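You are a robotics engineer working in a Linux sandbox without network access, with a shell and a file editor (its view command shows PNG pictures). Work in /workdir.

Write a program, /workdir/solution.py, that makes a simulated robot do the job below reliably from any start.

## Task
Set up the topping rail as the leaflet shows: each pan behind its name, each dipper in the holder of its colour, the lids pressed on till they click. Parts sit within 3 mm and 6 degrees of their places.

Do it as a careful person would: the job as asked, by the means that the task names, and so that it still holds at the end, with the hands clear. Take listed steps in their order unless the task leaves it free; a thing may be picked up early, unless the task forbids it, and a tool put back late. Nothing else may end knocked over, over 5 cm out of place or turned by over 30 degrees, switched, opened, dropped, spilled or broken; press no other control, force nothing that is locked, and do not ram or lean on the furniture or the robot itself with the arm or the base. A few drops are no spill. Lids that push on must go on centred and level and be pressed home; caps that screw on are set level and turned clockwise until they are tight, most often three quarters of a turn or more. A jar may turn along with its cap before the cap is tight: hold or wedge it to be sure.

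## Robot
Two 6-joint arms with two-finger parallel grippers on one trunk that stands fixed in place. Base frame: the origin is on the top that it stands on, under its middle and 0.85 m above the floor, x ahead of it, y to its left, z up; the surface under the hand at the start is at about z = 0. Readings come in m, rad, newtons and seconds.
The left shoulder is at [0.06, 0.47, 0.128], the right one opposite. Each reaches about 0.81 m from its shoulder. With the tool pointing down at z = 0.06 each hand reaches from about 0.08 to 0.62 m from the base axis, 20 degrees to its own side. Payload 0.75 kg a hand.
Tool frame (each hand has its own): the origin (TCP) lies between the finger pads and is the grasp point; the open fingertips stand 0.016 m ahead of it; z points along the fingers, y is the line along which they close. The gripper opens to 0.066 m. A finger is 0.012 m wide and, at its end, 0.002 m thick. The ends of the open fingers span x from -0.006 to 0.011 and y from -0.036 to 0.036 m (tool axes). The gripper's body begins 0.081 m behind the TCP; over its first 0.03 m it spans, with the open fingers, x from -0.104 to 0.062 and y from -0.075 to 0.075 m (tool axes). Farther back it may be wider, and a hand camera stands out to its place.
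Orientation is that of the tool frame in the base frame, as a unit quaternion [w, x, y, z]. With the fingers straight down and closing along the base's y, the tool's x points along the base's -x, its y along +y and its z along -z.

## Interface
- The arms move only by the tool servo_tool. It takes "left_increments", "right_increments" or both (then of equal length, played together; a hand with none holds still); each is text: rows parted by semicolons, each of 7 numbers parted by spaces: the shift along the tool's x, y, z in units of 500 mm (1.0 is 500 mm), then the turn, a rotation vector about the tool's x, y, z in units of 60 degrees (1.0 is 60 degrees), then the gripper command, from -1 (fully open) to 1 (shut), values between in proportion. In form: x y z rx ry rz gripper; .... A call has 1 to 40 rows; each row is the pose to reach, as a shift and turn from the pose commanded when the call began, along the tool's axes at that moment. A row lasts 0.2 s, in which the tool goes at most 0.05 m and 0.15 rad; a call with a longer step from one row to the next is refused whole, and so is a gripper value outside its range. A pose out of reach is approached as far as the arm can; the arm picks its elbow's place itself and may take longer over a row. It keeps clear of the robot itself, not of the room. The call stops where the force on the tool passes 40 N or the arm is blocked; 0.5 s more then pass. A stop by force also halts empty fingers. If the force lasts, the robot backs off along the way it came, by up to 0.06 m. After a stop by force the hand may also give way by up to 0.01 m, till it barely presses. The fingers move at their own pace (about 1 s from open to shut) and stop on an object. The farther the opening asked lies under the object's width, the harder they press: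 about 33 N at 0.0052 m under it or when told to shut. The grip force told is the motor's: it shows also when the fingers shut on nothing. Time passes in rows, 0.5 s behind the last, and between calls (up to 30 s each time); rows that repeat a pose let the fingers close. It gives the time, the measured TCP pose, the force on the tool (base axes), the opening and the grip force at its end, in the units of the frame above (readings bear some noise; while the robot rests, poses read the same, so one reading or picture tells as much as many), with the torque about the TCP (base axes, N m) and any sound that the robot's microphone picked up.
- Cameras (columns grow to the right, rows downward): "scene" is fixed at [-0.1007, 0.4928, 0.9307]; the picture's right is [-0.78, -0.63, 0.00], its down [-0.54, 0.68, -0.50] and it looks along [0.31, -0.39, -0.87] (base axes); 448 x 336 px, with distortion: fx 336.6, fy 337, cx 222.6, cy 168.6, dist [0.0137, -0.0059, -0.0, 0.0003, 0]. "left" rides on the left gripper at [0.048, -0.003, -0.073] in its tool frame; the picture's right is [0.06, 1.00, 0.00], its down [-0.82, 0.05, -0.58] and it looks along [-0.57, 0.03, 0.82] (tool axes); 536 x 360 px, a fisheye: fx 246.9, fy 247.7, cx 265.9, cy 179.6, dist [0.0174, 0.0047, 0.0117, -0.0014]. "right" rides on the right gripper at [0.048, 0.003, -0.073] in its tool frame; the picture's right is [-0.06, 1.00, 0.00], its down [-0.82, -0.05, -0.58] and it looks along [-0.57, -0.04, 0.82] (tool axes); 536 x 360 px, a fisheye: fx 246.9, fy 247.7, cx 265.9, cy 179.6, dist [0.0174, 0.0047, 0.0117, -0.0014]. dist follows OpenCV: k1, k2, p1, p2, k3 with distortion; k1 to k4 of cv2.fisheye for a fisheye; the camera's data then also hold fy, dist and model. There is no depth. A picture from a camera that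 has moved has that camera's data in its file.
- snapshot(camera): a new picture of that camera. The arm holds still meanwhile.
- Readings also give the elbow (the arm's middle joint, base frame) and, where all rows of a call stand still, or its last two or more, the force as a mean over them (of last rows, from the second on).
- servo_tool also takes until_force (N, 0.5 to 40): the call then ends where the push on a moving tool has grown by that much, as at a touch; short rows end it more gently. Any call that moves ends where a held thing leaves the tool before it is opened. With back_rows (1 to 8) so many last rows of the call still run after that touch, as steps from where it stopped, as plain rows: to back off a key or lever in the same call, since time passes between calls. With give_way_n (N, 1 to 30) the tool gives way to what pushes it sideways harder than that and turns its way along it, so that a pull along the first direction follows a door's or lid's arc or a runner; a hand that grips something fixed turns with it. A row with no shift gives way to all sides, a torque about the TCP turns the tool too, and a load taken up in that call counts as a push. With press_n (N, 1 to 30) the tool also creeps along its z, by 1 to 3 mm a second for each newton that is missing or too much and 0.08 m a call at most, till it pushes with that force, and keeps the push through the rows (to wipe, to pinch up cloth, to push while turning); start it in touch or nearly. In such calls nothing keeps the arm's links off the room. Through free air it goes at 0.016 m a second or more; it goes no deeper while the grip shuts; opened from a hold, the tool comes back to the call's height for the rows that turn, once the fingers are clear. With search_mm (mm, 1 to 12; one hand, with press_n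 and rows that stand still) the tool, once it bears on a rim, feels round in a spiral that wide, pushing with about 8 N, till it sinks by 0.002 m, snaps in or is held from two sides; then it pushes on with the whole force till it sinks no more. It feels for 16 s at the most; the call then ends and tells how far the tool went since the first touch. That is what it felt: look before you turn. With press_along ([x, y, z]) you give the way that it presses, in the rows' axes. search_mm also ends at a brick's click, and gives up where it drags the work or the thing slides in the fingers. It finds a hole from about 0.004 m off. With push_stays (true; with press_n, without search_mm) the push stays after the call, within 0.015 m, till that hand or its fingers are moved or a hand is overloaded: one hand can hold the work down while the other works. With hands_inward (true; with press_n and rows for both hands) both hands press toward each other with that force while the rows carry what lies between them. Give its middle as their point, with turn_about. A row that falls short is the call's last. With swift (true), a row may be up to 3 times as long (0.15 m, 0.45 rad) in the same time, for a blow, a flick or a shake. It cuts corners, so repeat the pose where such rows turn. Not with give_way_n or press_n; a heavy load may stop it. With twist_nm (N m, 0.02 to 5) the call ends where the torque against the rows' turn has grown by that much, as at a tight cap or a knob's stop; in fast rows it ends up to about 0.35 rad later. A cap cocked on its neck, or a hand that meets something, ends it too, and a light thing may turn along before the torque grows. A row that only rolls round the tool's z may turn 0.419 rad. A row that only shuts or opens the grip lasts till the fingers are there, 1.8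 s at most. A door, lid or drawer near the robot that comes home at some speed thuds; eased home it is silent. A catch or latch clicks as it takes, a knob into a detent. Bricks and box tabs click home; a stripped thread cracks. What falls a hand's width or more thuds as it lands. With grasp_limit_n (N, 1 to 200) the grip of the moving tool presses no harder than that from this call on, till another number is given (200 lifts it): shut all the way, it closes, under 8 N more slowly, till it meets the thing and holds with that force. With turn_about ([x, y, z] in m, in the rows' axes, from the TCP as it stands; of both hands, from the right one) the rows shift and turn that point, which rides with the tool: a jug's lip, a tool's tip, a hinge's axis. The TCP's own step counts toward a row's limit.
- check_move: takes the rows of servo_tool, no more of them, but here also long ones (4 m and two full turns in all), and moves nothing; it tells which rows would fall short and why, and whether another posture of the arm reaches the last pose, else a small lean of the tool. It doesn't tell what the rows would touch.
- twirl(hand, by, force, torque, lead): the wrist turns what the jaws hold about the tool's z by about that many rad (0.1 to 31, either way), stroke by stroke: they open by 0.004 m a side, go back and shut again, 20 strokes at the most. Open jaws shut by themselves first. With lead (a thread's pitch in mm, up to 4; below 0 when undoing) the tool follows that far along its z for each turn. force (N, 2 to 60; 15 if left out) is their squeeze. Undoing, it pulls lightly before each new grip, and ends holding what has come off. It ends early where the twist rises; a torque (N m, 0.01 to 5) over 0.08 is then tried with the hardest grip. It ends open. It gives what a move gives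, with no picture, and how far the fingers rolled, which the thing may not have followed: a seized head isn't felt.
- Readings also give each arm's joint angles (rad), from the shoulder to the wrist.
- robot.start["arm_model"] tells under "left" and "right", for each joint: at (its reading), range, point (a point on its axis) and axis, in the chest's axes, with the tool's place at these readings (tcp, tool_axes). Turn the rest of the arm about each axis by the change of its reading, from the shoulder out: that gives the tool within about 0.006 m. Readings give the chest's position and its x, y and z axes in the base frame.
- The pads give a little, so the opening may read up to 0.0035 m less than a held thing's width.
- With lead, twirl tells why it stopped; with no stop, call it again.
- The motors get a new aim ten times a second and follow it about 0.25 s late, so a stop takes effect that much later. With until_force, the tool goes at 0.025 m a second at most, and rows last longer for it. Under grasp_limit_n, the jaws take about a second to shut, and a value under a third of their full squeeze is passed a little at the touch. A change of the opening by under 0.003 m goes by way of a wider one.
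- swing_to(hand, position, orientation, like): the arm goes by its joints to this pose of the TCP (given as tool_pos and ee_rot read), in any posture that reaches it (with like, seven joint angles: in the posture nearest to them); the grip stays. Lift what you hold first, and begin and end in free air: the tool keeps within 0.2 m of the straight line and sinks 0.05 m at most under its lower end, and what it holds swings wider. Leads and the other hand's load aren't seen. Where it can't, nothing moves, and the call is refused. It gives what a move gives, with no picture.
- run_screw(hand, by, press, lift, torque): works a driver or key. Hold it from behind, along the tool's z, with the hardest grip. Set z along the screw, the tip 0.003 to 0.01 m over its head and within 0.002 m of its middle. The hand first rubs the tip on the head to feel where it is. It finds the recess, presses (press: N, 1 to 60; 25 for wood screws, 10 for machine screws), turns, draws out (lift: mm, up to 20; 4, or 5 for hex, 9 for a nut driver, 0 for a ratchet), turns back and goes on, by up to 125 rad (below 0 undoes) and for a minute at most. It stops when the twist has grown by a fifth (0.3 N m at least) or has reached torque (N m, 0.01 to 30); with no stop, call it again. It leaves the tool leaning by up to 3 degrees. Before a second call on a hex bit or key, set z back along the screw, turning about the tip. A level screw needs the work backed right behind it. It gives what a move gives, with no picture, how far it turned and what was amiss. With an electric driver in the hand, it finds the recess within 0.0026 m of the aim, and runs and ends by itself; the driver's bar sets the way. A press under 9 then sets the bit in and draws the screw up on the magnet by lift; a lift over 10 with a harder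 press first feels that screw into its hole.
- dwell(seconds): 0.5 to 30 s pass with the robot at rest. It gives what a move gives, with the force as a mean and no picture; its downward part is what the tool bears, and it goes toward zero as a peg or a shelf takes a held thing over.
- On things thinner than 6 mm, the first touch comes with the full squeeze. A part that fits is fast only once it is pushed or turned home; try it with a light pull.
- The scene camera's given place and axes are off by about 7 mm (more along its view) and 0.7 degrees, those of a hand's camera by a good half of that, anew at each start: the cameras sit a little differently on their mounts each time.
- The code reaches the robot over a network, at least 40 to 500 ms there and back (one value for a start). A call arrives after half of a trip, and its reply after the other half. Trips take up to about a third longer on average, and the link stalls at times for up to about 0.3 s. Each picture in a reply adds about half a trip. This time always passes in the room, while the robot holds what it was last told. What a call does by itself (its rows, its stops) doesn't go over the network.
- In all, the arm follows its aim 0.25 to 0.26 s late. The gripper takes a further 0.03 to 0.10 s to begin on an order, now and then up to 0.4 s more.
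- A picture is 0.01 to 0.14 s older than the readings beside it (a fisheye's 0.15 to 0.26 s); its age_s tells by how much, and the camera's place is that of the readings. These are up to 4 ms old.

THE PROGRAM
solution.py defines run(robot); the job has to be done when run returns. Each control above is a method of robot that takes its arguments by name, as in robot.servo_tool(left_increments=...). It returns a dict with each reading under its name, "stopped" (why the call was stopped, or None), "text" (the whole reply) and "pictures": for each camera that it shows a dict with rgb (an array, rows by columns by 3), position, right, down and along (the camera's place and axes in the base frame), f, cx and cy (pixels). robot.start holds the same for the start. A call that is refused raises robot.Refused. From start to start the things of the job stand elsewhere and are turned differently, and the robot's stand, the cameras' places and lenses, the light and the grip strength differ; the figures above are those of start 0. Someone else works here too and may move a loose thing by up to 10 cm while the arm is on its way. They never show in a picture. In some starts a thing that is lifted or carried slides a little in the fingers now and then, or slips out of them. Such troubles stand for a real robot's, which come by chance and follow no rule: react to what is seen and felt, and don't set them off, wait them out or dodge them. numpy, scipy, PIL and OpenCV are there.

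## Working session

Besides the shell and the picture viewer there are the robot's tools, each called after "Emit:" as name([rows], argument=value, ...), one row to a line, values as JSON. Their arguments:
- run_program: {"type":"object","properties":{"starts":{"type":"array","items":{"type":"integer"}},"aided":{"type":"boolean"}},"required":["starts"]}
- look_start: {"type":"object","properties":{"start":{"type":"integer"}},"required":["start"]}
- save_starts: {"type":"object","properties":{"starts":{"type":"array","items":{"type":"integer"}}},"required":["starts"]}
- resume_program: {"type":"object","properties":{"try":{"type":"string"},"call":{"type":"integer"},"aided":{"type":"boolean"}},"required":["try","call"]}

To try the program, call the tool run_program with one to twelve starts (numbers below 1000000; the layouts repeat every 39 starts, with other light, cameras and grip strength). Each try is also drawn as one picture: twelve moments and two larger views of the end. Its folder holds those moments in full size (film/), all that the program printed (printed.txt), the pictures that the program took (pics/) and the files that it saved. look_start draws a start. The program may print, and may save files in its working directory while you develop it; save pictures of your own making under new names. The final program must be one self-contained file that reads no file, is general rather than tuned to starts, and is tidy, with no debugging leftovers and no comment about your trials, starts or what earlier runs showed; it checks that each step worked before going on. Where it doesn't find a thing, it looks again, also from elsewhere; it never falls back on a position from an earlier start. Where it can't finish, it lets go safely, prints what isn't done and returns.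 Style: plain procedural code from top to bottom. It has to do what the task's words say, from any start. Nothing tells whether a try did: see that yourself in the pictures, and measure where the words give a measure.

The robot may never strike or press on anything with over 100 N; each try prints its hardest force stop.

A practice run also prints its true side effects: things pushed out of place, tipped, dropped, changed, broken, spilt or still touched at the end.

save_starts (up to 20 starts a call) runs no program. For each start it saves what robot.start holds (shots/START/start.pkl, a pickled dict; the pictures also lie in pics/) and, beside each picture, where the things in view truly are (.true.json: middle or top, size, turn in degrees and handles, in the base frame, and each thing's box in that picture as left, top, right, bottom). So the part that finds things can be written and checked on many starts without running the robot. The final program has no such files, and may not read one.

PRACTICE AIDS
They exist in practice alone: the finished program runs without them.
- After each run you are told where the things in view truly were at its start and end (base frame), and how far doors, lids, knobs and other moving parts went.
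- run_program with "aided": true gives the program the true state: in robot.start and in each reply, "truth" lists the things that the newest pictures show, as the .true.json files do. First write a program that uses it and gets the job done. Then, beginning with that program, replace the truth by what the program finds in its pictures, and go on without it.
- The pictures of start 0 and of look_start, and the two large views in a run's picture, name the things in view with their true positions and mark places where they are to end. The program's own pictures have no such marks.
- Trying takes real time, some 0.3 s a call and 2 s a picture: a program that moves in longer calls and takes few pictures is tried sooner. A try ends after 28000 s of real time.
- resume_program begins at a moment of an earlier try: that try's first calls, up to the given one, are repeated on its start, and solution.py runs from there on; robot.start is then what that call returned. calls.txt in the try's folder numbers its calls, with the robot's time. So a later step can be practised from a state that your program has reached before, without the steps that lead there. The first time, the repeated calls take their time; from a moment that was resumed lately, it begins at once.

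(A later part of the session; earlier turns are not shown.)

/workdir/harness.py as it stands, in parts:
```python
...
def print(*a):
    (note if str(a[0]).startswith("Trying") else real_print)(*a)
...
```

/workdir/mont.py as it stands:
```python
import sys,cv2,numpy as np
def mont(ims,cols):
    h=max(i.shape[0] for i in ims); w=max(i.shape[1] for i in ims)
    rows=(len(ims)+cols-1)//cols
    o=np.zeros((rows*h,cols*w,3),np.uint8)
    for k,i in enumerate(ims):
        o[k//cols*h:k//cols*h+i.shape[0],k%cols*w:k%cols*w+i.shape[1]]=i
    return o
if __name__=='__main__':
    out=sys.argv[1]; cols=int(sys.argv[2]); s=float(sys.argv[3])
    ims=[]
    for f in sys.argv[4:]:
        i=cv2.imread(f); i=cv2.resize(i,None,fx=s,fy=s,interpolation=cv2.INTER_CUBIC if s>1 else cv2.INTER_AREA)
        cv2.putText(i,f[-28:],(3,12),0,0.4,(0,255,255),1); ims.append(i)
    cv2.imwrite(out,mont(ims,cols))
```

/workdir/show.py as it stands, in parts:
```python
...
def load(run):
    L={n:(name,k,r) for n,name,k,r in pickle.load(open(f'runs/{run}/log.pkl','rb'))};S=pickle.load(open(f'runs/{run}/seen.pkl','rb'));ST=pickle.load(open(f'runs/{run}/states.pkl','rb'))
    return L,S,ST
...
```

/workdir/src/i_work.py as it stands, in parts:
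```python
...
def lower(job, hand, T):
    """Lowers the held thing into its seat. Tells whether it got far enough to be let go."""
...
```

```bash
cd /workdir; cat src/i_work.py
```

```text
# ---------------------------------------------------------------- keeping track of things

SEEN = 0.52


def tool_in(job, view):
    return true_tool(view["hand"], view["joints"], job["errors"][view["hand"]])


def unplace(thing):
    if thing["place"]:
        thing["place"]["done"], thing["place"] = False, None


def forget(job, thing):
    """Notes that a thing has to be looked for."""
    note("FORGET", thing["kind"], thing["colour"], thing["pose"][:3, 3] * 1e3) #dbg
    job["lost"].append(thing)
    unplace(thing)
    if thing is not job["rail"]:
        job["things"] = [other for other in job["things"] if other is not thing]


def check_surroundings(job, view, target):
    """Makes sure that the rail and the loose things near the target are still where they were."""
    for thing in job["things"]:
        shape, T, others = thing["shape"], thing["pose"], screens(job, thing)
        if (thing is not target and thing["kind"] != "leaflet" and (thing is job["rail"] or not is_on_rail(job, thing))
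                and np.linalg.norm((view["camera"] - T)[:3, 3]) < 0.33 and len(visible_edges(view, shape, T, others)[0]) > 35
                and snap_to_edges([view], shape, T, T, spread_of(0.0015, 0.001, 0.5, 1), others, (2.0, 1.3, 1.0))[2] < 0.42):
            forget(job, thing)
    if job["lost"]:
        raise Trouble("something was moved")


def locate(job, thing, view, guess):
    """Measures where a thing stands, near a guess."""
    spread = spread_of(0.003, 0.0006, 1 if thing["kind"] == "pack" else 0.4, 3)
    T, _, share = fit([view], thing["shape"], guess, spread, screens(job, thing))
    note("locate", thing["kind"], view["call"], "%.2f" % share, gap(T, guess) * 1e3, T[:3, 3] * 1e3) #dbg
    seen(view, thing, T) #dbg
    if share < SEEN:
        forget(job, thing)
        raise Trouble(f"the {thing['kind']} isn't where it was")
    thing["pose"] = T


def is_holding(job, hand):
    """Whether the fingers are kept from going where they were told to."""
    return job["held"][hand] is not None and abs(read_opening(job, hand) - job["opening"][hand]) > 0.004


def hold_in(job, views, doubt):
    """Where the held thing is at the last view, its share of matched edges, and whether it seems to have slid.

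    doubt scales how far it may have shifted without sliding.
    """
    hand, tool = views[-1]["hand"], tool_in(job, views[-1])
    thing, views = job["held"][hand], [dict(view, camera=views[-1]["camera"]) for view in views]
    known, shape, others = tool @ thing["in_hand"], thing["shape"], screens(job, thing)
    arm = known[:3, 3] - carry(tool, [0, 0, FINGERTIP - 0.004])
    J = np.block([[tool[:3, :3], np.cross(tool[:3, :3].T, arm).T], [np.zeros((3, 3)), tool[:3, :3]]])
    usual, slid = [0.001, 0.0004, 0.0008, 0.008, 0.012, 0.008], [0.005, 0.0006, 0.005, 0.03, 0.15, 0.03]
    T, _, share = fit(views, shape, known, doubt ** 2 * J @ np.diag(usual) ** 2 @ J.T, others)
    note("hold", thing["kind"], views[-1]["call"], "%.2f" % share, gap(inverse(tool) @ T, thing["in_hand"]) * 1e3) #dbg
    for start in (known, tool @ inverse(thing["grip"]["tool"]))[:1 + (share < SEEN)]:
        other, _, other_share = fit(views, shape, start, J @ np.diag(slid) ** 2 @ J.T, others)
        if other_share > max(SEEN, share + 0.08 + 20 * max(0.0, (other - start)[2, 3])):
            note("SLID", thing["kind"], views[-1]["call"], "%.2f" % other_share, gap(inverse(tool) @ other, thing["in_hand"]) * 1e3, len(views)) #dbg
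            return other, other_share, True
    return T, share, False


def measure_hold(job, views, doubt):
    """Measures how the hand holds its thing. Tells whether the views show it there."""
    hand = views[-1]["hand"]
    thing = job["held"][hand]
    thing["pose"], share, _ = hold_in(job, views, doubt)
    seen(views[-1], thing, thing["pose"]) #dbg
    if share > SEEN:
        thing["in_hand"] = inverse(tool_in(job, views[-1])) @ thing["pose"]
    return share > SEEN and is_holding(job, hand)


def check_hold(job, views, doubt):
    if not measure_hold(job, views, doubt):
        raise Trouble(f"the {job['held'][views[-1]['hand']]['kind']} isn't in the hand as it should be")


def rail_in(job, view):
    """The rail's pose as this view shows it, so that the camera's own errors drop out; None if it isn't there."""
    known = job["rail"]["pose"]
    level = flat(*known[:2, 3], 0, yaw_of(known))
    T, _, share = fit([view], RAIL, level, spread_of(0.002, 0.0007, 0.15, 0.6), screens(job, job["rail"]))
    note("rail", view["call"], "%.2f" % share, gap(T, level) * 1e3) #dbg
    seen(view, job["rail"], T) #dbg
    return T if share > 0.5 else None


def find_rail_while_holding(job, hand):
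    """Looks for the rail from higher up, without tipping what the hand holds."""
    rise(job, hand, 0.08)
    top, views = job["goal"][hand], []
    for x, y in ((0, 0), (0, 0.07), (0, -0.07), (-0.07, 0), (0.04, 0)):
        T = nudged(top, np.array([x, y, 0, 0, 0, 0]))
        if strain(job, hand, T, 0.05) < np.inf and arm_room(job, hand, T, obstacles(job, hand)) > 0.02:
            slide(job, hand, T)
            views.append(look(job, hand))
            job["held"][hand]["pose"] = T @ job["held"][hand]["in_hand"]
            if search_rail(job, views):
                return
    forget(job, job["rail"])
    raise Trouble("the rail isn't where it was")


def views_of_rail(job, hand, seat):
    """Views of a seat on the rail from several sides, their cameras set right by the rail that they show."""
    views = [] if job["goal"][hand] is PARKED[hand] else [look(job, hand)]
    views += look_at(job, hand, carry(job["rail"]["pose"] @ seat, [0, 0, 0.02]), 4 - len(views), (0.17, 0.23))
    rails = [(view, T) for view in views if (T := rail_in(job, view)) is not None]
    if not rails or len(rails) < len(views) / 2:
        forget(job, job["rail"])
        raise Trouble("the rail isn't where it was")
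    move_rail(job, rails[-1][1])
    return [dict(view, camera=job["rail"]["pose"] @ inverse(T) @ view["camera"]) for view, T in rails]


def inspect(job, thing, views):
    """Measures how a thing lies near its seat on the rail. Tells whether it shows there."""
    shape, seat, others = thing["shape"], thing["seat"], screens(job, thing)
    seated, _, share = fit(views, shape, job["rail"]["pose"] @ seat, spread_of(0.003, 0.0003, 0.15, 2.5), others)
    free, _, free_share = fit(views, shape, raised(seated, 0.004), spread_of(0.003, 0.004, 4, 3), others)
    thing["pose"] = free if free_share > share + 0.05 and free[2, 3] > seated[2, 3] + 0.0015 else seated
    note("RESULT", thing["kind"], views[-1]["call"], len(views), "%.2f" % share, gap(on_rail(job, seated), seat) * 1e3, "%.2f" % free_share, gap(on_rail(job, free), seat) * 1e3) #dbg
    for view in views: seen(view, thing, true_camera(view["hand"], view["joints"], job["errors"][view["hand"]]) @ inverse(view["camera"]) @ thing["pose"]) #dbg
    return max(share, free_share) > SEEN


# ---------------------------------------------------------------- taking and setting down

OVER = 0.028


def take(job, thing, grip, bank):
    hand, tool, known, kind = grip["hand"], banked(grip, bank), thing["pose"], thing["kind"]
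    checkpoint(job, "take") #dbg
    go(job, hand, raised(known @ tool, LOOK_HEIGHT))
    set_opening(job, hand, grip["open"])
    for _ in range(4):
        view = look(job, hand)
        locate(job, thing, view, known)
        check_surroundings(job, view, thing)
        if miss_of(tool_in(job, view), raised(thing["pose"] @ tool, OVER)) < 0.0015:
            break
        settle(job, hand, raised(thing["pose"] @ tool, OVER), 0.001)
    slide(job, hand, thing["pose"] @ tool)
    note("  down", gap(job["goal"][hand], tool_now(job, hand)) * 1e3) #dbg
    view = look(job, hand)
    locate(job, thing, view, thing["pose"])
    if np.linalg.norm(gap(tool_in(job, view), thing["pose"] @ tool)[:3]) > 0.005:
        raise Trouble(f"the fingers didn't get to the {kind}")
    set_opening(job, hand, WIDEST if kind == "pan" else 0.0)
    note("shut", read_opening(job, hand), job["reading"][hand + "_finger_force"]) #dbg
    if abs(read_opening(job, hand) - grip["width"] + 0.001) > (0.008 if kind == "pan" else 0.004):
        set_opening(job, hand, grip["open"])
        raise Trouble(f"the fingers missed the {kind}")
    off_centre = gap(inverse(tool_in(job, view)) @ thing["pose"], inverse(tool))
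    thing.update(grip=grip, home=thing["pose"], in_hand=nudged(inverse(grip["tool"]), off_centre * [1, 0, 1, 0, 1, 0]))
    job["held"][hand] = thing
    slide(job, hand, raised(job["goal"][hand], max(LOOK_HEIGHT, is_on_rail(job, {"pose": known}) * (RIM + 0.015 - known[2, 3]))))
    check_hold(job, [look(job, hand)], 1 + 8 * abs(bank))


def let_go(job, hand):
    thing = job["held"][hand]
    thing["pose"], job["held"][hand] = tool_now(job, hand) @ thing["in_hand"], None
    set_opening(job, hand, thing["grip"]["loose"])
    slide(job, hand, raised(job["goal"][hand], max(LOOK_HEIGHT, HANDLING[thing["kind"]]["wait"][2] - 0.02)))


def set_down(job, hand, spot):
    """Sets the held thing on the counter: at spot or, where the hand has no room there, at a free spot near it."""
    thing = job["held"][hand]
    boxes = {hand: obstacles(job, hand, thing)}

    def cost(T):
        return cost_at(job, thing["grip"], T @ inverse(thing["in_hand"]), boxes)

    for _ in range(3):
        if is_on_rail(job, {"pose": spot}) or cost(spot) == np.inf:
            spots = [(cost(T) + 3 * size_of(gap(T, spot)), T) for T in free_spots(job, thing)]
            least, spot = min(spots, key=lambda entry: entry[0], default=(np.inf, None))
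            if least == np.inf:
                break
        go(job, hand, raised(spot @ inverse(thing["in_hand"]), LOOK_HEIGHT))
        known = measure_hold(job, [look(job, hand)], 1.0)
        if cost(spot) < np.inf:
            settle(job, hand, raised(spot @ inverse(thing["in_hand"]), 0.012 if known else 0.03), 0.0015)
            slide(job, hand, raised(spot @ inverse(thing["in_hand"]), -0.0005))
            let_go(job, hand)
            thing["pose"] = spot
            return
    raise Trouble(f"there is no room to set the {thing['kind']} down")


def set_down_below(job, hand):
    """Lowers the held thing onto whatever is under it, and lets go."""
    thing = job["held"][hand]
    hull, boxes = carry(job["goal"][hand] @ thing["in_hand"], thing["shape"]["hull"]), obstacles(job, hand, thing)
    depth = next((depth for depth in np.arange(0, 0.4, 0.002) if distances(hull - depth * UP, boxes).min() < 0.002), 0.0)
    slide(job, hand, raised(job["goal"][hand], -depth))
    let_go(job, hand)


# ---------------------------------------------------------------- setting into the rail

# Where a thing is aimed (in the rail's axes) on its first try and on the ones after it.
SHIFTS = np.array([(0, 0), (0, 0), (0.6, 0), (-0.6, 0), (0, 0.6), (0, -0.6)]) * 1e-3


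def tool_for(job, hand, seat):
    """The tool's pose for letting the held thing go at a seat (given in the rail's frame)."""
    thing = job["held"][hand]
    kind, opening = thing["kind"], thing["grip"]["loose"]
    T = release_pose(kind, job["rail"]["pose"] @ seat, inverse(thing["in_hand"]), opening,
                     obstacles(dict(job, things=[job["rail"]]), hand))
    if awkwardness(job, hand, T, waiting_pose(job, kind, T), opening, obstacles(job, hand, thing), -0.001, 0.0) == np.inf:
        raise Trouble(f"the {kind} can't be set in with this grip")
    return T


def line_up(job, hand, seat):
    """Brings the held thing just over its seat. Tells whether the rail was still there."""
    kind = job["held"][hand]["kind"]
    near, within = HANDLING[kind]["near"], HANDLING[kind]["within"]
    T = tool_for(job, hand, seat)
    go(job, hand, waiting_pose(job, kind, T))
    for attempt in range(6):
        views = [look(job, hand)]
        # A holder's rim can pass for the dipper's cup, so a slide has to show against another background too.
        if attempt and kind == "dipper" and hold_in(job, views, 0.35)[2]:
            slide(job, hand, waiting_pose(job, kind, T))
            views.append(look(job, hand))
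        check_hold(job, views, 0.35 if attempt else 0.7)
        rail = rail_in(job, views[-1])
        if rail is None:
            slide(job, hand, waiting_pose(job, kind, T))
            find_rail_while_holding(job, hand)
            return False
        move_rail(job, rail)
        T = tool_for(job, hand, seat)
        note("line up", attempt, gap(raised(T, near), tool_in(job, views[-1])) * 1e3) #dbg
        if miss_of(tool_in(job, views[-1]), raised(T, near)) < within * (0.9 + 0.35 * attempt):
            break
        if attempt == 0:
            settle(job, hand, waiting_pose(job, kind, T), 0.002, 2)
        settle(job, hand, raised(T, near), within)
    return True


def press_lid(job, hand, T):
    """Pushes the held lid down until it clicks. Tells whether it did."""
    job["heard"] = ""
    slide(job, hand, T)
    for _ in range(6):
        note("press", gap(T, tool_now(job, hand)) * 1e3, job["reading"][hand + "_force"], job["heard"]) #dbg
        if "snap" in job["heard"] or job["reading"][hand + "_force"][2] > 28:
            break
        slide(job, hand, raised(job["goal"][hand], -0.004))
    slide(job, hand, T)
    return "snap" in job["heard"]


def lower(job, hand, T):
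    """Lowers the held thing into its seat. Tells whether it got far enough to be let go."""
    thing = job["held"][hand]
    seated = T @ thing["in_hand"]
    slide(job, hand, T)
    note("  down", gap(T, tool_now(job, hand)) * 1e3, job["reading"][hand + "_force"]) #dbg
    if gap(tool_now(job, hand), T)[2] < 0.0025:
        return True
    check_hold(job, [look(job, hand)], 1.0)
    hull = thing["shape"]["hull"]
    note("  high", (carry(thing["pose"], hull) - carry(seated, hull))[:, 2].max() * 1e3) #dbg
    return (carry(thing["pose"], hull) - carry(seated, hull))[:, 2].max() < HANDLING[thing["kind"]]["drop"]


def set_in(job, hand, seat):
    """Sets the held thing into a seat on the rail."""
    kind = job["held"][hand]["kind"]
    checkpoint(job, "set_in", seat) #dbg
    for x, y in SHIFTS:
        aim = pose((x, y, 0)) @ seat
        if line_up(job, hand, aim):
            T = tool_for(job, hand, aim)
            checkpoint(job, "lined", seat) #dbg
            if (press_lid if kind == "lid" else lower)(job, hand, T):
                look(job, hand) if kind in ("lid", "dipper") else None #dbg
                return
            look(job, hand) if kind == "lid" else None #dbg
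            note("RETRY", kind, job["robot"].count) #dbg
            slide(job, hand, waiting_pose(job, kind, T))
    raise Trouble(f"the {kind} doesn't go into its place")


def drag(job, pack, seat):
    """Slides an ice pack over the well's floor toward its seat, with the fingertips pressed on the end farthest off."""
    goal = job["rail"]["pose"] @ seat
    points = np.array([[x, 0, 0.022] for x in (0, -0.03, 0.03)])
    point = points[np.argmax(np.linalg.norm(carry(goal, points) - carry(pack["pose"], points), axis=1) + [0.001, 0, 0])]
    options = []
    for hand, yaw, lean in product(HANDS, ACROSS_X + ACROSS_Y, np.radians([0, -10, -20, -30])):
        T = pose(carry(pack["pose"], point), pointing(yaw_of(goal) + yaw, lean)) @ pose((-0.0025, 0, -FINGERTIP))
        cost = awkwardness(job, hand, T, raised(T, 0.085), 0.01, obstacles(job, hand, pack), 0.003)
        options.append((cost - lean + 0.3 * (yaw in ACROSS_X), hand, T))
    cost, hand, T = min(options, key=lambda option: option[0])
    if cost == np.inf:
        raise Trouble("no hand gets at the pack")
    go(job, hand, raised(T, 0.085))
    set_opening(job, hand, 0.01)
    settle(job, hand, raised(T, 0.015), 0.0015)
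    slide(job, hand, raised(T, -0.0035))
    wanted, start = (carry(goal, point) - carry(pack["pose"], point)) * [1, 1, 0], None
    for turn in range(12):
        view = look(job, hand)
        rail = rail_in(job, view)
        if rail is None or np.linalg.norm(gap(job["goal"][hand], tool_now(job, hand))[:2]) > 0.012:
            break
        move_rail(job, rail)
        locate(job, pack, view, pack["pose"])
        start = carry(on_rail(job, pack["pose"]), point) if start is None else start
        miss = wanted - (carry(pack["pose"], point) - carry(rail, start)) * [1, 1, 0]
        note("drag", miss * 1e3, gap(job["goal"][hand], tool_now(job, hand)) * 1e3, job["reading"][hand + "_force"]) #dbg
        if miss @ unit(wanted) < 0.0008:
            break
        stride = min(np.linalg.norm(miss), 0.006) + 0.002 * (turn == 0)
        slide(job, hand, nudged(job["goal"][hand], np.r_[stride * unit(miss), 0, 0, 0]))
    slide(job, hand, tool_now(job, hand))
    slide(job, hand, raised(job["goal"][hand], 0.085))
    return hand
```

```bash
cd /workdir; cat harness.py build.py bardata.py x2.py show.py; ls runs/023_start154; grep -n "bar\|TROUBLE\|FORGET" runs/023_start154/notes.txt | cut -c1-170 | head -90
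```

```text
# ================= development harness
import pickle, time, traceback, os
np.set_printoptions(precision=1, suppress=True, linewidth=220)
NOTES, SEENLOG = [], []
def note(*a):
    NOTES.append(" ".join(str(x) for x in a))
    open("notes.txt", "a").write(NOTES[-1] + "\n")
real_print = print
def print(*a):
    (note if str(a[0]).startswith("Trying") else real_print)(*a)
def seen(view, thing, T):
    SEENLOG.append((view["call"], view["camera"], (thing["kind"], thing["colour"]), T))
def checkpoint(job, tag, extra=None):
    STATES[job["robot"].count] = (tag, pickle.dumps(({k: (v if k != "reading" else {a: b for a, b in v.items() if a != "pictures"}) for k, v in job.items() if k not in ("robot", "trays")}, extra)))
    if "trays" in job: STATES["trays"] = np.packbits(job["trays"]), job["trays"].shape
STATES, WALL = {}, {}
class Tap:
    def __init__(s, robot, count=0):
        s.r, s.start, s.Refused, s.count, s.log = robot, robot.start, robot.Refused, count, []
        s.keep("start", {}, robot.start)
    def keep(s, name, k, r):
        r = dict(r); r["pictures"] = {c: {a: b for a, b in p.items() if a != "rgb"} for c, p in r.get("pictures", {}).items()}
        s.log.append((s.count, name, k, r))
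    def __getattr__(s, name):
        def f(**k):
            t = time.time(); r = getattr(s.r, name)(**k); WALL[name] = WALL.get(name, 0) + time.time() - t; s.count += 1; s.keep(name, k, r)
            return {a: b for a, b in r.items() if a != "truth"}
        return f
real_run = run
def run(robot):
    tap = Tap(robot, RESUME[1] if RESUME else 0); t0 = time.process_time()
    try:
        if RESUME:
            S = pickle.load(open("/workdir/runs/%s/states.pkl" % RESUME[0], "rb"))
            job, extra = pickle.loads(S[RESUME[1]][1]); job["robot"] = tap
            job["trays"] = np.unpackbits(S["trays"][0])[:np.prod(S["trays"][1])].reshape(S["trays"][1]) > 0
            for h in HANDS:
                if np.allclose(job["goal"][h], PARKED[h]): job["goal"][h] = PARKED[h]
            for t in job["things"]: t["shape"] = SHAPES[t["kind"], t["colour"]]
            resumed(job, extra)
        else:
            real_run(tap)
    except Exception:
        note(traceback.format_exc()); print(traceback.format_exc()[-300:])
    finally:
        note("calls", tap.count, "cpu %.0f" % (time.process_time() - t0), "MB", __import__("resource").getrusage(0).ru_maxrss >> 10, {k: round(v) for k, v in WALL.items()})
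        open("notes.txt", "w").write("\n".join(NOTES) + "\n")
        pickle.dump(tap.log, open("log.pkl", "wb")); pickle.dump(SEENLOG, open("seen.pkl", "wb")); pickle.dump(STATES, open("states.pkl", "wb"))
RESUME = None
import sys,glob
s=''.join(open(f).read() for f in sorted(glob.glob('/workdir/src/*.py')))
if sys.argv[1]=='final': s=''.join(l for l in s.splitlines(True) if not l.rstrip().endswith('#dbg'))
else:
    s+=open('/workdir/harness.py').read()
    for f in sys.argv[2:]: s+=open(f).read()
open('/workdir/solution.py','w').write(s);compile(s,'solution.py','exec');print(len(s.splitlines()),'lines')
from show import *
import lib; lib.VERB=False
def survey(run):
    L,S,ST=load(run);first=min(k for k in ST if k!='trays');job=state(ST,first)
    N=[m for m in L if L[m][0]=='snapshot' and m<first]
    V=[view_of(run,L,n,job['errors']) for n in N]
    tr=truths([{'truth':L[n][2].get('truth')} for n in N[::-1]])
    return job,V,tr
if __name__=='__main__':
  out={}
  for run in sys.argv[2:]:
    run=run.split('/')[-1]
    job,V,tr=survey(run);job['things']=[t for t in job['things'] if t['kind']!='bar']
    sh=SHAPES['bar',None];others=screens(job);bars=[T for k,T in tr if k[0]=='bar']
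    taken=[(t["pose"], *p) for t in job["things"] for p in t["shape"]["opaque"]]+[(t["pose"], lo-.02*UP, hi+.02*UP) for t in job["things"] for lo,hi in t["shape"]["solid"]]
    taken=stacked(BODY+taken);R=[]
    for merit,T in candidates(V,sh['marks'],solids_of(RAIL,job['rail']['pose']),{},25):
        if merit<.45 or distances(carry(T,sh['core']),taken).min()<-.004 or len(R)>8: continue
        F,_,share=fit(best_views(V,sh,T,others),sh,T,spread_of(.003,.003,.5,3),others)
        true=any(np.linalg.norm((F-B)[:2,3])<.012 for B in bars)
        R.append((true,merit,share,T,F))
    out[run]=R
    print(run,len(bars),' '.join('%s%.2f+%.2f/z%.0f'%('*' if r[0] else '',r[1],r[2],r[4][2,3]*1e3) for r in R if r[0] or r[1]+r[2]>1.25),flush=True)
  pickle.dump(out,open(sys.argv[1],'wb'))
from bardata import *
import lib
for run in sys.argv[1:]:
    run=run.split('/')[-1];job,V,tr=survey(run);old=job['things'];job['things']=[job['rail']];N=[]
    lib.note=lambda *a:N.append(' '.join(map(str,a)))
    D=search(job,V,.003)
    def lab(k,T): return '*' if any(kk[0]==k and np.linalg.norm((T-B)[:2,3])<(.03 if k=='leaflet' else .012) for kk,B in tr) else 'FALSE'
    bad=[(t['kind'],t['pose'][:3,3]) for t in job['things'] if lab(t['kind'],t['pose'])!='*' and t['kind']!='leaflet']
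    print(run[9:],'missing',missing(job),'bad',bad,'leaf',[(t['pose']-o['pose'])[:2,3]*1e3 for t in job['things'] for o in old if t['kind']==o['kind']=='leaflet'],[(k,lab(k,T),round(refined(job,V,k,c,T)[2],2),len(viewpoints(job,hands_for(T[:3,3])[0],T[:3,3],4,(.23,.29)))) for k,c,T in D[:4]],flush=True)
    open('v/%s.txt'%run,'w').write('\n'.join(N))
from lib import *
def load(run):
    L={n:(name,k,r) for n,name,k,r in pickle.load(open(f'runs/{run}/log.pkl','rb'))};S=pickle.load(open(f'runs/{run}/seen.pkl','rb'));ST=pickle.load(open(f'runs/{run}/states.pkl','rb'))
    return L,S,ST
def state(ST,n=None):
    ks=[k for k in ST if k!='trays'];k=max([k for k in ks if n is None or k<=n] or [min(ks)]);job,extra=pickle.loads(ST[k][1])
    for t in job['things']: t['shape']=SHAPES[t['kind'],t['colour']]
    return job
def view_of(run,L,n,errors):
    h=L[n][1]['camera'];p=dict(L[n][2]['pictures'][h]);F=sorted([f for f in glob.glob(f'runs/{run}/pics/*.png') if '/000_' not in f],key=lambda f:int(f.split('/')[-1].split('_')[0]));N=[m for m in L if L[m][0]=='snapshot'];p['rgb']=cv2.imread(F[N.index(n)-len(N)])[...,::-1].copy()
    w=[L[m][2][h+'_grip_width'] for m in L if m<n and h+'_grip_width' in L[m][2]][-1]
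    return dict(make_view(p,h,w,errors[h]),call=n)
def crop(im,v,items,scale,size):
    c=to_pixels(v,v['camera'],carry(items[-1][1],items[-1][0]['hull']).mean(0))*scale
    x=int(np.clip(c[0]-size[0]/2,0,im.shape[1]-size[0]));y=int(np.clip(c[1]-size[1]/2,0,im.shape[0]-size[1]));return im[y:y+size[1],x:x+size[0]]
if __name__=='__main__':
    run=sys.argv[1];L,S,ST=load(run);job=state(ST);ims=[];sc=float(sys.argv[2])
    for n in map(int,sys.argv[3:]):
        v=view_of(run,L,abs(n),job['errors']);items=sorted([(SHAPES[k],T) for c,_,k,T in S if c==n],key=lambda i:i[0] is not RAIL)
        im=draw(v,items,sc)
        if sc>1.6: im=crop(im,v,items,sc,(600,450)) if items else im[:450,int(268*sc)-300:int(268*sc)+300]
        im=im.copy();cv2.putText(im,str(n),(3,14),0,.5,(0,255,255),1);ims.append(im)
    cv2.imwrite('v/a.png',mont(ims,min(len(ims),3 if sc>1.6 or sc<=1.1 else 2)))
calls.txt
film
film.png
log.pkl
notes.txt
pics
printed.txt
seen.pkl
solution.py
states.pkl
94:  cand bar None [ 111.2 -300.     2.5] 172 0.89 0.89 0.87 36.7
95:  cand bar None [  49.1 -148.5    0.9] 161 0.85 0.52 0.47 -7.9
96:  cand bar None [ 616.8 -668.8    2.5] 180 0.73 0.76 0.00 70.0
97:  cand bar None [ 650.4 -619.5    3.7] 179 0.72 0.66 0.00 70.0
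98:  cand bar None [531.5  92.8  -4.8] -179 0.71 0.67 0.65 -9.4
99:  cand bar None [ 617.  -597.5    1.6] 1 0.70 0.72 0.00 70.0
100:  cand bar None [ 139.3 -541.6    1.2] 136 0.70 0.46 0.38 1.9
101:  cand bar None [452.6 -71.7   0.8] 12 0.68 0.76 0.75 58.8
102:  cand bar None [ 65.3 362.8   2.4] 91 0.67 0.55 0.52 2.4
103:  cand bar None [ 662.6 -646.5   -1.8] 179 0.66 0.69 0.00 70.0
104:found bar None [ 111.2 -300.     2.5] 172 tilt 0.1 1.77
105:closer bar None [452.3 -72.3   1. ] 0.75 4 0.76
106:found bar None [452.3 -72.3   1. ] 12 tilt 0.7 0.75
166:plan bar [0.2 0.2 0.7 0.7]
168:MOVE bar right call 169 [ 111.2 -300.     2.5] to [-45.   27.3  71. ] tool [ 0.  21.5 20. ] [ 0.  0. -1.] bank 0
169:locate bar 172 0.74 [-0.7 -1.5 -0.6 -3.   0.3  9.5] [ 110.5 -301.5    2. ]
173:locate bar 176 0.39 [-1.9 -3.2 -0.1  0.4 -0.2  0.8] [ 109.3 -303.2    2.4]
174:FORGET bar None [ 110.5 -301.5    2. ]
175:TROUBLE 176 the bar isn't where it was
176:Trying again, as the bar isn't where it was.
177:  cand bar None [ 13.4 -71.    1.8] 62 0.57 0.36 0.34 5.0
178:  cand bar None [ 105.8 -331.2    2. ] 172 0.56 0.61 0.56 5.6
179:  cand bar None [ 285.9 -225.     1.8] 89 0.55 0.43 0.41 11.5
180:  cand bar None [ 211.4 -182.4    4.1] 175 0.54 0.53 0.48 -2.5
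181:  cand bar None [ 221.4 -504.8   -4.4] 89 0.53 0.58 0.55 5.6
182:  cand bar None [ 341.3 -195.5   74.2] 96 0.59 0.62 0.61 -2.8
183:  cand bar None [ 269.3 -176.4   81. ] -5 0.50 0.54 0.54 -4.6
184:  cand bar None [ 13.4 -71.    1.8] 62 0.57 0.36 0.34 5.0
185:  cand bar None [ 105.8 -331.2    2. ] 172 0.56 0.61 0.56 5.6
186:  cand bar None [ 285.9 -225.     1.8] 89 0.55 0.43 0.41 11.5
187:  cand bar None [ 211.4 -182.4    4.1] 175 0.54 0.53 0.48 -2.5
188:  cand bar None [ 221.4 -504.8   -4.4] 89 0.53 0.58 0.55 5.6
189:  cand bar None [ 341.3 -195.5   74.2] 96 0.59 0.62 0.61 -2.8
190:  cand bar None [ 269.3 -176.4   81. ] -5 0.50 0.54 0.54 -4.6
252:  cand bar None [ 616.8 -579.8    2.5] 0 0.77 0.76 0.00 70.0
253:  cand bar None [ 68.7 362.1  -0.4] 87 0.69 0.59 0.57 0.7
254:  cand bar None [ 139.2 -546.4    1.4] 141 0.67 0.43 0.44 2.2
255:  cand bar None [ 660.7 -619.     1.4] -180 0.67 0.80 0.00 70.0
256:  cand bar None [452.7 -71.2   1.9] 12 0.66 0.74 0.74 58.5
257:  cand bar None [ 468.  -423.1    0.7] 2 0.62 0.48 0.00 16.0
258:  cand bar None [173.4 439.8   1.3] 1 0.62 0.44 0.42 8.2
259:  cand bar None [116.2 311.5  -0.8] 3 0.61 0.61 0.60 26.3
260:  cand bar None [ 466.8 -473.3    3.4] 174 0.60 0.31 0.00 14.8
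261:closer bar None [452.  -71.9   2.3] 0.69 4 0.71
262:closer bar None [115.1 312.9  -5.2] 0.55 4 0.57
263:closer bar None [ 613.  -575.9    7.6] 0.58 4 0.59
264:closer bar None [ 654.9 -616.1    7.3] 0.57 4 0.61
265:  cand bar None [ 363.3 -125.7   15. ] 6 0.71 0.51 0.45 3.4
266:  cand bar None [287.5   1.3  19. ] 5 0.71 0.54 0.53 2.2
267:  cand bar None [ 299.5 -131.1   16.4] 6 0.68 0.58 0.55 3.5
268:  cand bar None [351.1   5.9  14.1] 4 0.66 0.55 0.53 4.0
269:  cand bar None [ 296.7 -101.5   20. ] 6 0.62 0.49 0.49 3.1
270:closer bar None [ 299.1 -131.6   16.7] 0.59 4 0.52
271:closer bar None [286.1   2.8  13.8] 0.56 4 0.44
272:closer bar None [350.8   8.7  14. ] 0.53 4 0.55
273:closer bar None [ 365.5 -123.2   11.5] 0.51 4 0.47
274:  cand bar None [286.8   0.7  27.5] 5 0.64 0.62 0.63 4.3
275:  cand bar None [ 302.1 -120.7   36.4] 3 0.62 0.46 0.45 11.7
276:  cand bar None [316.3  70.2  31.3] 95 0.62 0.43 0.45 -5.1
277:  cand bar None [ 361.9 -122.7   32.1] 6 0.62 0.50 0.51 6.5
278:closer bar None [284.1   3.   19.5] 0.61 4 0.66
279:  cand bar None [319.2  72.3  68.3] 95 0.79 0.53 0.35 -2.8
280:  cand bar None [ 344.3 -196.6   70.7] 96 0.67 0.50 0.35 -3.6
281:  cand bar None [314.2  70.7  78.1] 96 0.71 0.61 0.63 -3.7
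282:  cand bar None [ 382.3 -128.9   83.2] -176 0.71 0.62 0.59 -1.0
283:  cand bar None [367.8  26.1  75.7] 5 0.68 0.75 0.68 -4.7
284:  cand bar None [ 337.7 -195.4   74.4] 95 0.60 0.56 0.54 -1.9
285:  cand bar None [376.1 -35.   75.5] 6 0.59 0.69 0.68 -2.4
289:  cand bar None [ 610.7 -635.7   -0.6] 0 0.75 0.63 0.61 70.0
290:  cand bar None [452.1 -72.    1.9] 11 0.71 0.70 0.69 58.3
291:  cand bar None [ 633.2 -615.2   -1.4] -1 0.70 0.62 0.55 70.0
292:  cand bar None [ 139.1 -547.6   -1. ] 136 0.68 0.39 0.37 5.8
293:  cand bar None [ 568.9 -695.7   -0.8] -180 0.65 0.65 0.63 70.0
294:  cand bar None [391.5  32.8   5.4] 6 0.65 0.45 0.43 11.2
295:  cand bar None [ 676.9 -693.8    0.3] 5 0.64 0.55 0.54 70.0
296:  cand bar None [ 65.4 360.6  -1. ] 90 0.64 0.53 0.56 3.0
297:closer bar None [452.  -72.4   1.6] 0.73 4 0.73
298:found bar None [452.  -72.4   1.6] 12 tilt 0.6 0.73
299:closer bar None [ 612.7 -639.1   -1.7] 0.55 4 0.67
300:closer bar None [ 569.8 -698.6   -1.5] 0.68 4 0.67
305:closer bar None [ 633.3 -615.5   -4.5] 0.54 2 0.67
306:  cand bar None [285.6   3.5  17. ] 5 0.72 0.65 0.68 3.3
307:  cand bar None [ 364.9 -121.1   20.7] 6 0.67 0.56 0.56 5.2
308:  cand bar None [351.8   9.8  19.5] 5 0.67 0.52 0.56 5.4
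309:  cand bar None [ 299.5 -129.8   14.5] 5 0.66 0.52 0.47 3.1
310:  cand bar None [316.1  72.   18.1] 95 0.65 0.69 0.69 -4.4
311:  cand bar None [ 297.7 -108.5   16.5] 6 0.61 0.52 0.54 3.2
312:  cand bar None [290.1 -27.5  25.7] 6 0.60 0.58 0.56 3.0
313:closer bar None [287.8   4.5  19.1] 0.66 4 0.70
314:closer bar None [ 364.6 -123.    13.6] 0.56 4 0.59
```

```bash
cd /workdir; export OMP_NUM_THREADS=1 OPENBLAS_NUM_THREADS=1; grep -n "snapshot" runs/023_start154/calls.txt | sed -n 40,56p | cut -c1-100; python3 - <<'E'
from show import *
L,S,ST=load('023_start154')
print([m for m in L if L[m][0]=='snapshot' and 165<m<230])
E
python3 show.py 023_start154 1.0 172 176 182 184 186 189 2>&1 | tail -3
```

```text
94:94 239.2 s snapshot
96:96 243.5 s snapshot
101:101 256.8 s snapshot
106:106 267.8 s snapshot
108:108 270.7 s snapshot
111:111 276.2 s snapshot
115:115 289.9 s snapshot
120:120 301.9 s snapshot
124:124 309.9 s snapshot
126:126 312.9 s snapshot
129:129 321.5 s snapshot
131:131 325.2 s snapshot
138:138 343.3 s snapshot
141:141 349.0 s snapshot
143:143 351.9 s snapshot
146:146 357.4 s snapshot
148:148 361.6 s snapshot
[172, 176, 181, 183, 185, 187, 190, 192, 194, 196, 198, 200, 202, 204, 206, 209, 211, 213, 215, 217, 219, 221, 223, 227]
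    h=L[n][1]['camera'];p=dict(L[n][2]['pictures'][h]);F=sorted([f for f in glob.glob(f'runs/{run}/pics/*.png') if '/000_' not in f],key=lambda f:int(f.split('/')[-1].split('_')[0]));N=[m for m in L if L[m][0]=='snapshot'];p['rgb']=cv2.imread(F[N.index(n)-len(N)])[...,::-1].copy()
      ~~~~~~~^^^^^^^^^^
KeyError: 'camera'
```

```bash
cd /workdir; export OMP_NUM_THREADS=1 OPENBLAS_NUM_THREADS=1; python3 show.py 023_start154 1.0 172 176 181 183 185 187 2>&1 | tail -3
```

```text
(no output)
```

View /workdir/v/a.png

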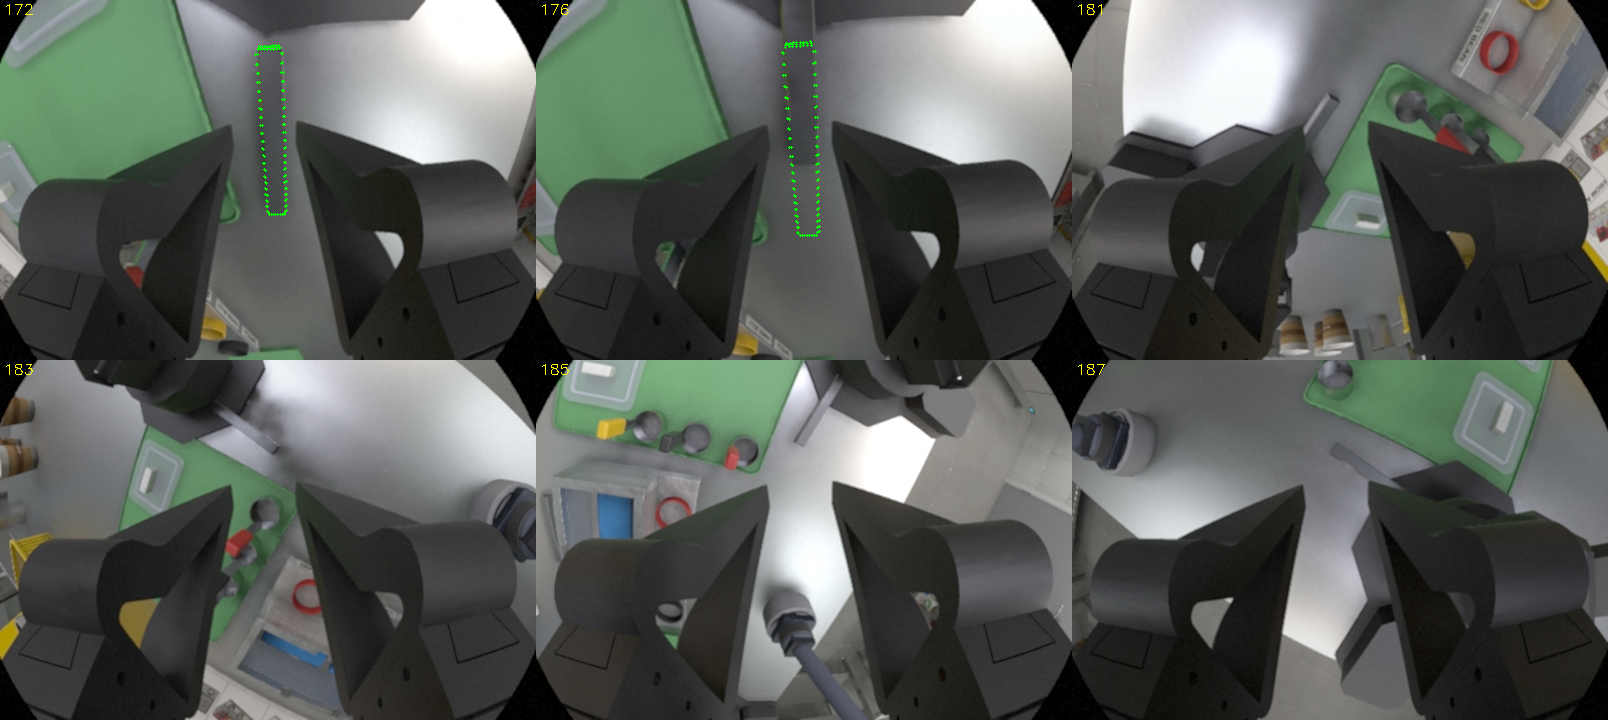

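```bash
cd /workdir; export OMP_NUM_THREADS=1 OPENBLAS_NUM_THREADS=1; cat lib.py | head -40; python3 - <<'E'
from show import *
L,S,ST=load('023_start154')
for n in (172,176,183,185):
    t=L[n][2].get('truth')
    print(n,[ {k:v for k,v in x.items() if k!='box'} for x in t if 'bar' in str(x.get('name',x)).lower() or 'divid' in str(x).lower()][:2] if isinstance(t,list) else str(t)[:1500])
E
```

```text
import pickle,glob,time,sys
import kin,data,ba
from mont import mont
for f in sorted(glob.glob('src/*.py')): exec(compile(open(f).read(),f,'exec'))
np.set_printoptions(precision=2,suppress=True,linewidth=200)
def key_of(t):
    n=t['name']
    if 'pitcher' in n or not any(k in n for k in ('rail','pan','ice pack','support bar','dipper')): return None
    if 'leaflet' in n: return ('leaflet',None)
    if 'lid' in n: return ('lid',None)
    if 'pan' in n: return ('pan',{'t':'black','m':'yellow','r':'red'}[n[0]])
    return ({'topping rail':'rail','ice pack':'pack','support bar':'bar','dipper':'dipper'}[n],None)
def truth_pose(t):
    T=flat(t['centre'][0],t['centre'][1],t['foot_top_z'][0],np.radians(t['yaw']));return T@pose({'pack':(-.003,0,0),'dipper':(0,-.002,0),'leaflet':(0,-.0965,0)}.get(key_of(t)[0],(0,0,0)))
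def truths(V):
    O=[]
    for v in V:
        for t in v['truth'] or []:
            if key_of(t) and all(np.linalg.norm(truth_pose(t)[:3,3]-o[1][:3,3])>.005 for o in O): O.append((key_of(t),truth_pose(t)))
    return O
def draw(view,items,scale=2,others=()):
    im=cv2.resize(np.uint8((view['rgb'][...,::-1]/255.)**.7*255),None,fx=scale,fy=scale,interpolation=cv2.INTER_CUBIC)
    for (shape,T),c in zip(items,[(0,255,0),(0,0,255),(255,255,0),(255,0,255)]*9):
        for a in visible_edges(view,shape,T,list(others))[1]: cv2.circle(im,tuple(np.int32(np.round((a+.5)*scale-.5))),1,c,-1)
    return im
def note(*a):
    if VERB: print(*a)
VERB=True
172 [{'name': 'support bar', 'centre': [0.449, -0.073, 0.007], 'size': [0.014, 0.114, 0.014], 'yaw': 11.0, 'tilt': 0, 'foot_top_z': [0.0, 0.014]}, {'name': 'support bar', 'centre': [0.107, -0.302, 0.007], 'size': [0.014, 0.114, 0.014], 'yaw': -8.0, 'tilt': 0, 'foot_top_z': [0.0, 0.014]}]
176 [{'name': 'support bar', 'centre': [0.449, -0.073, 0.007], 'size': [0.014, 0.114, 0.014], 'yaw': 11.0, 'tilt': 0, 'foot_top_z': [0.0, 0.014]}, {'name': 'support bar', 'centre': [0.099, -0.357, 0.007], 'size': [0.014, 0.114, 0.014], 'yaw': -8.0, 'tilt': 0, 'foot_top_z': [0.0, 0.014]}]
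183 [{'name': 'support bar', 'centre': [0.449, -0.073, 0.007], 'size': [0.014, 0.114, 0.014], 'yaw': 11.0, 'tilt': 0, 'foot_top_z': [0.0, 0.014]}, {'name': 'support bar', 'centre': [0.099, -0.357, 0.007], 'size': [0.014, 0.114, 0.014], 'yaw': -8.0, 'tilt': 0, 'foot_top_z': [0.0, 0.014]}]
185 [{'name': 'support bar', 'centre': [0.449, -0.073, 0.007], 'size': [0.014, 0.114, 0.014], 'yaw': 11.0, 'tilt': 0, 'foot_top_z': [0.0, 0.014]}, {'name': 'support bar', 'centre': [0.099, -0.357, 0.007], 'size': [0.014, 0.114, 0.014], 'yaw': -8.0, 'tilt': 0, 'foot_top_z': [0.0, 0.014]}]
```

```bash
cd /workdir; for r in 143 148 149; do echo == $r; grep -n -B14 -A12 "FORGET pan" runs/023_start$r/notes.txt | grep -v "settle\|cand" | cut -c1-190; done
```

```text
== 143
269-locate pan 276 0.76 [-0.7  0.7 -0.3 -0.   0.1 -1.5] [282.  348.2   5.4]
270-  down [ 0.   0.7 -0.3  3.6 -1.9 -1.4]
271-locate pan 278 0.73 [-0.1 -0.4  0.3 -1.7 -1.  -7.5] [281.9 347.7   5.7]
272-shut 0.0534 0.1
273-hold pan 281 0.68 [-0.   0.3 -0.2 -1.8 -1.5  5.5]
274-  went 283 [ 0.8  2.6 -2.3  8.9 13.9  5.3]
275-hold pan 284 0.66 [ 0.4 -0.1  0.1  2.   8.4  1. ]
278-plan pan [ 0.  0. inf inf]
279-MOVE pan right call 292 [135.  -0.   0.] to [ 0.  27.3 35.5] tool [ 0.   2.5 55. ] [ 0.  0. -1.] bank 0
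280-locate pan 296 0.27 [  0.2  -1.4  -0.3   0.4   0.4 -54.1] [135.2  -1.4  -0.3]
281:FORGET pan yellow [135.  -0.   0.]
282-TROUBLE 296 the pan isn't where it was
283-Trying again, as the pan isn't where it was.
288-found pan yellow [185.5 -30.7   0.2] -2 tilt 0.6 1.79
289-plan pan [inf inf  0.  0.]
290-MOVE pan right call 308 [185.5 -30.7   0.2] to [ 0.  27.3 35.5] tool [ 0.  -2.5 55. ] [ 0.  0. -1.] bank 0
291-locate pan 313 0.79 [ 0.6  0.2  0.   4.3  0.6 -2.7] [186.2 -30.5   0.2]
== 148
354-locate pan 369 0.83 [ 0.2 -0.2  0.8 -0.5  1.9  4.7] [444.9 353.3   6. ]
355-  down [-0.5  0.1 -0.4  5.9  2.7 -8.9]
356-locate pan 371 0.80 [ 0.7 -0.1  0.6 -1.6 -3.4  2.7] [445.6 353.2   6.6]
357-shut 0.0521 0.0
358-hold pan 374 0.80 [-0.1  0.4  0.1 -2.5 -1.1  3.7]
359-  went 376 [ 0.6  1.8 -3.9 14.2 10.5  9.6]
360-hold pan 377 0.78 [ 0.1 -0.   0.2  1.   0.2 -0.3]
363-plan pan [0.]
364-MOVE pan right call 385 [135.  -0.   0.] to [90.  27.3 35.5] tool [ 0.   2.5 55. ] [ 0.  0. -1.] bank 0
365-locate pan 389 0.27 [  0.8  -0.9   0.   -0.5   0.5 -18.4] [135.8  -0.9   0. ]
366:FORGET pan red [135.  -0.   0.]
367-TROUBLE 389 the pan isn't where it was
368-Trying again, as the pan isn't where it was.
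371-found pan red [129.2  84.6  -2. ] 30 tilt 7.9 1.77
372-plan pan [0.2]
373-MOVE pan right call 401 [129.2  84.6  -2. ] to [90.  27.3 35.5] tool [ 0.  -3.2 56. ] [-0.   0.3 -0.9] bank 0
374-locate pan 406 0.64 [  1.8  -2.9   0.2   1.9   2.8 -10.7] [130.9  81.7  -1.8]
== 149
300-locate pan 309 0.83 [ 0.2 -0.3  0.3 -0.9  2.5 -2.8] [428.6 374.9   5.7]
301-  down [ 0.1  0.9  0.7  5.9 -1.8  6.4]
302-locate pan 311 0.78 [ 0.5 -0.3 -0.1  1.2  5.5  5.9] [429.  374.5   5.7]
303-shut 0.0518 0.0
304-hold pan 314 0.82 [-0.2 -0.  -0.5  1.1 -5.  -8.8]
305-  went 316 [ 2.   3.2 -4.5 12.4  6.5  3.1]
306-hold pan 317 0.81 [-0.1 -0.   0.   0.6 -3.9 -2.5]
310-plan pan [0.]
311-MOVE pan right call 326 [135.  -0.   0.] to [90.  27.3 35.5] tool [ 0.   2.5 55. ] [ 0.  0. -1.] bank 0
312-locate pan 330 0.24 [ -0.9   1.3  -0.   -0.5  -0.3 -40.1] [134.1   1.3  -0. ]
313:FORGET pan red [135.  -0.   0.]
314-TROUBLE 330 the pan isn't where it was
315-Trying again, as the pan isn't where it was.
320-found pan red [150.4 -83.7   0.2] 37 tilt 0.6 1.94
321-plan pan [0.]
322-MOVE pan right call 342 [150.4 -83.7   0.2] to [90.  27.3 35.5] tool [ 0.  -2.5 55. ] [ 0.  0. -1.] bank 0
323-locate pan 347 0.82 [ 0.2  0.5 -0.2  1.6 -0.1 -0.1] [150.6 -83.3  -0. ]
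```

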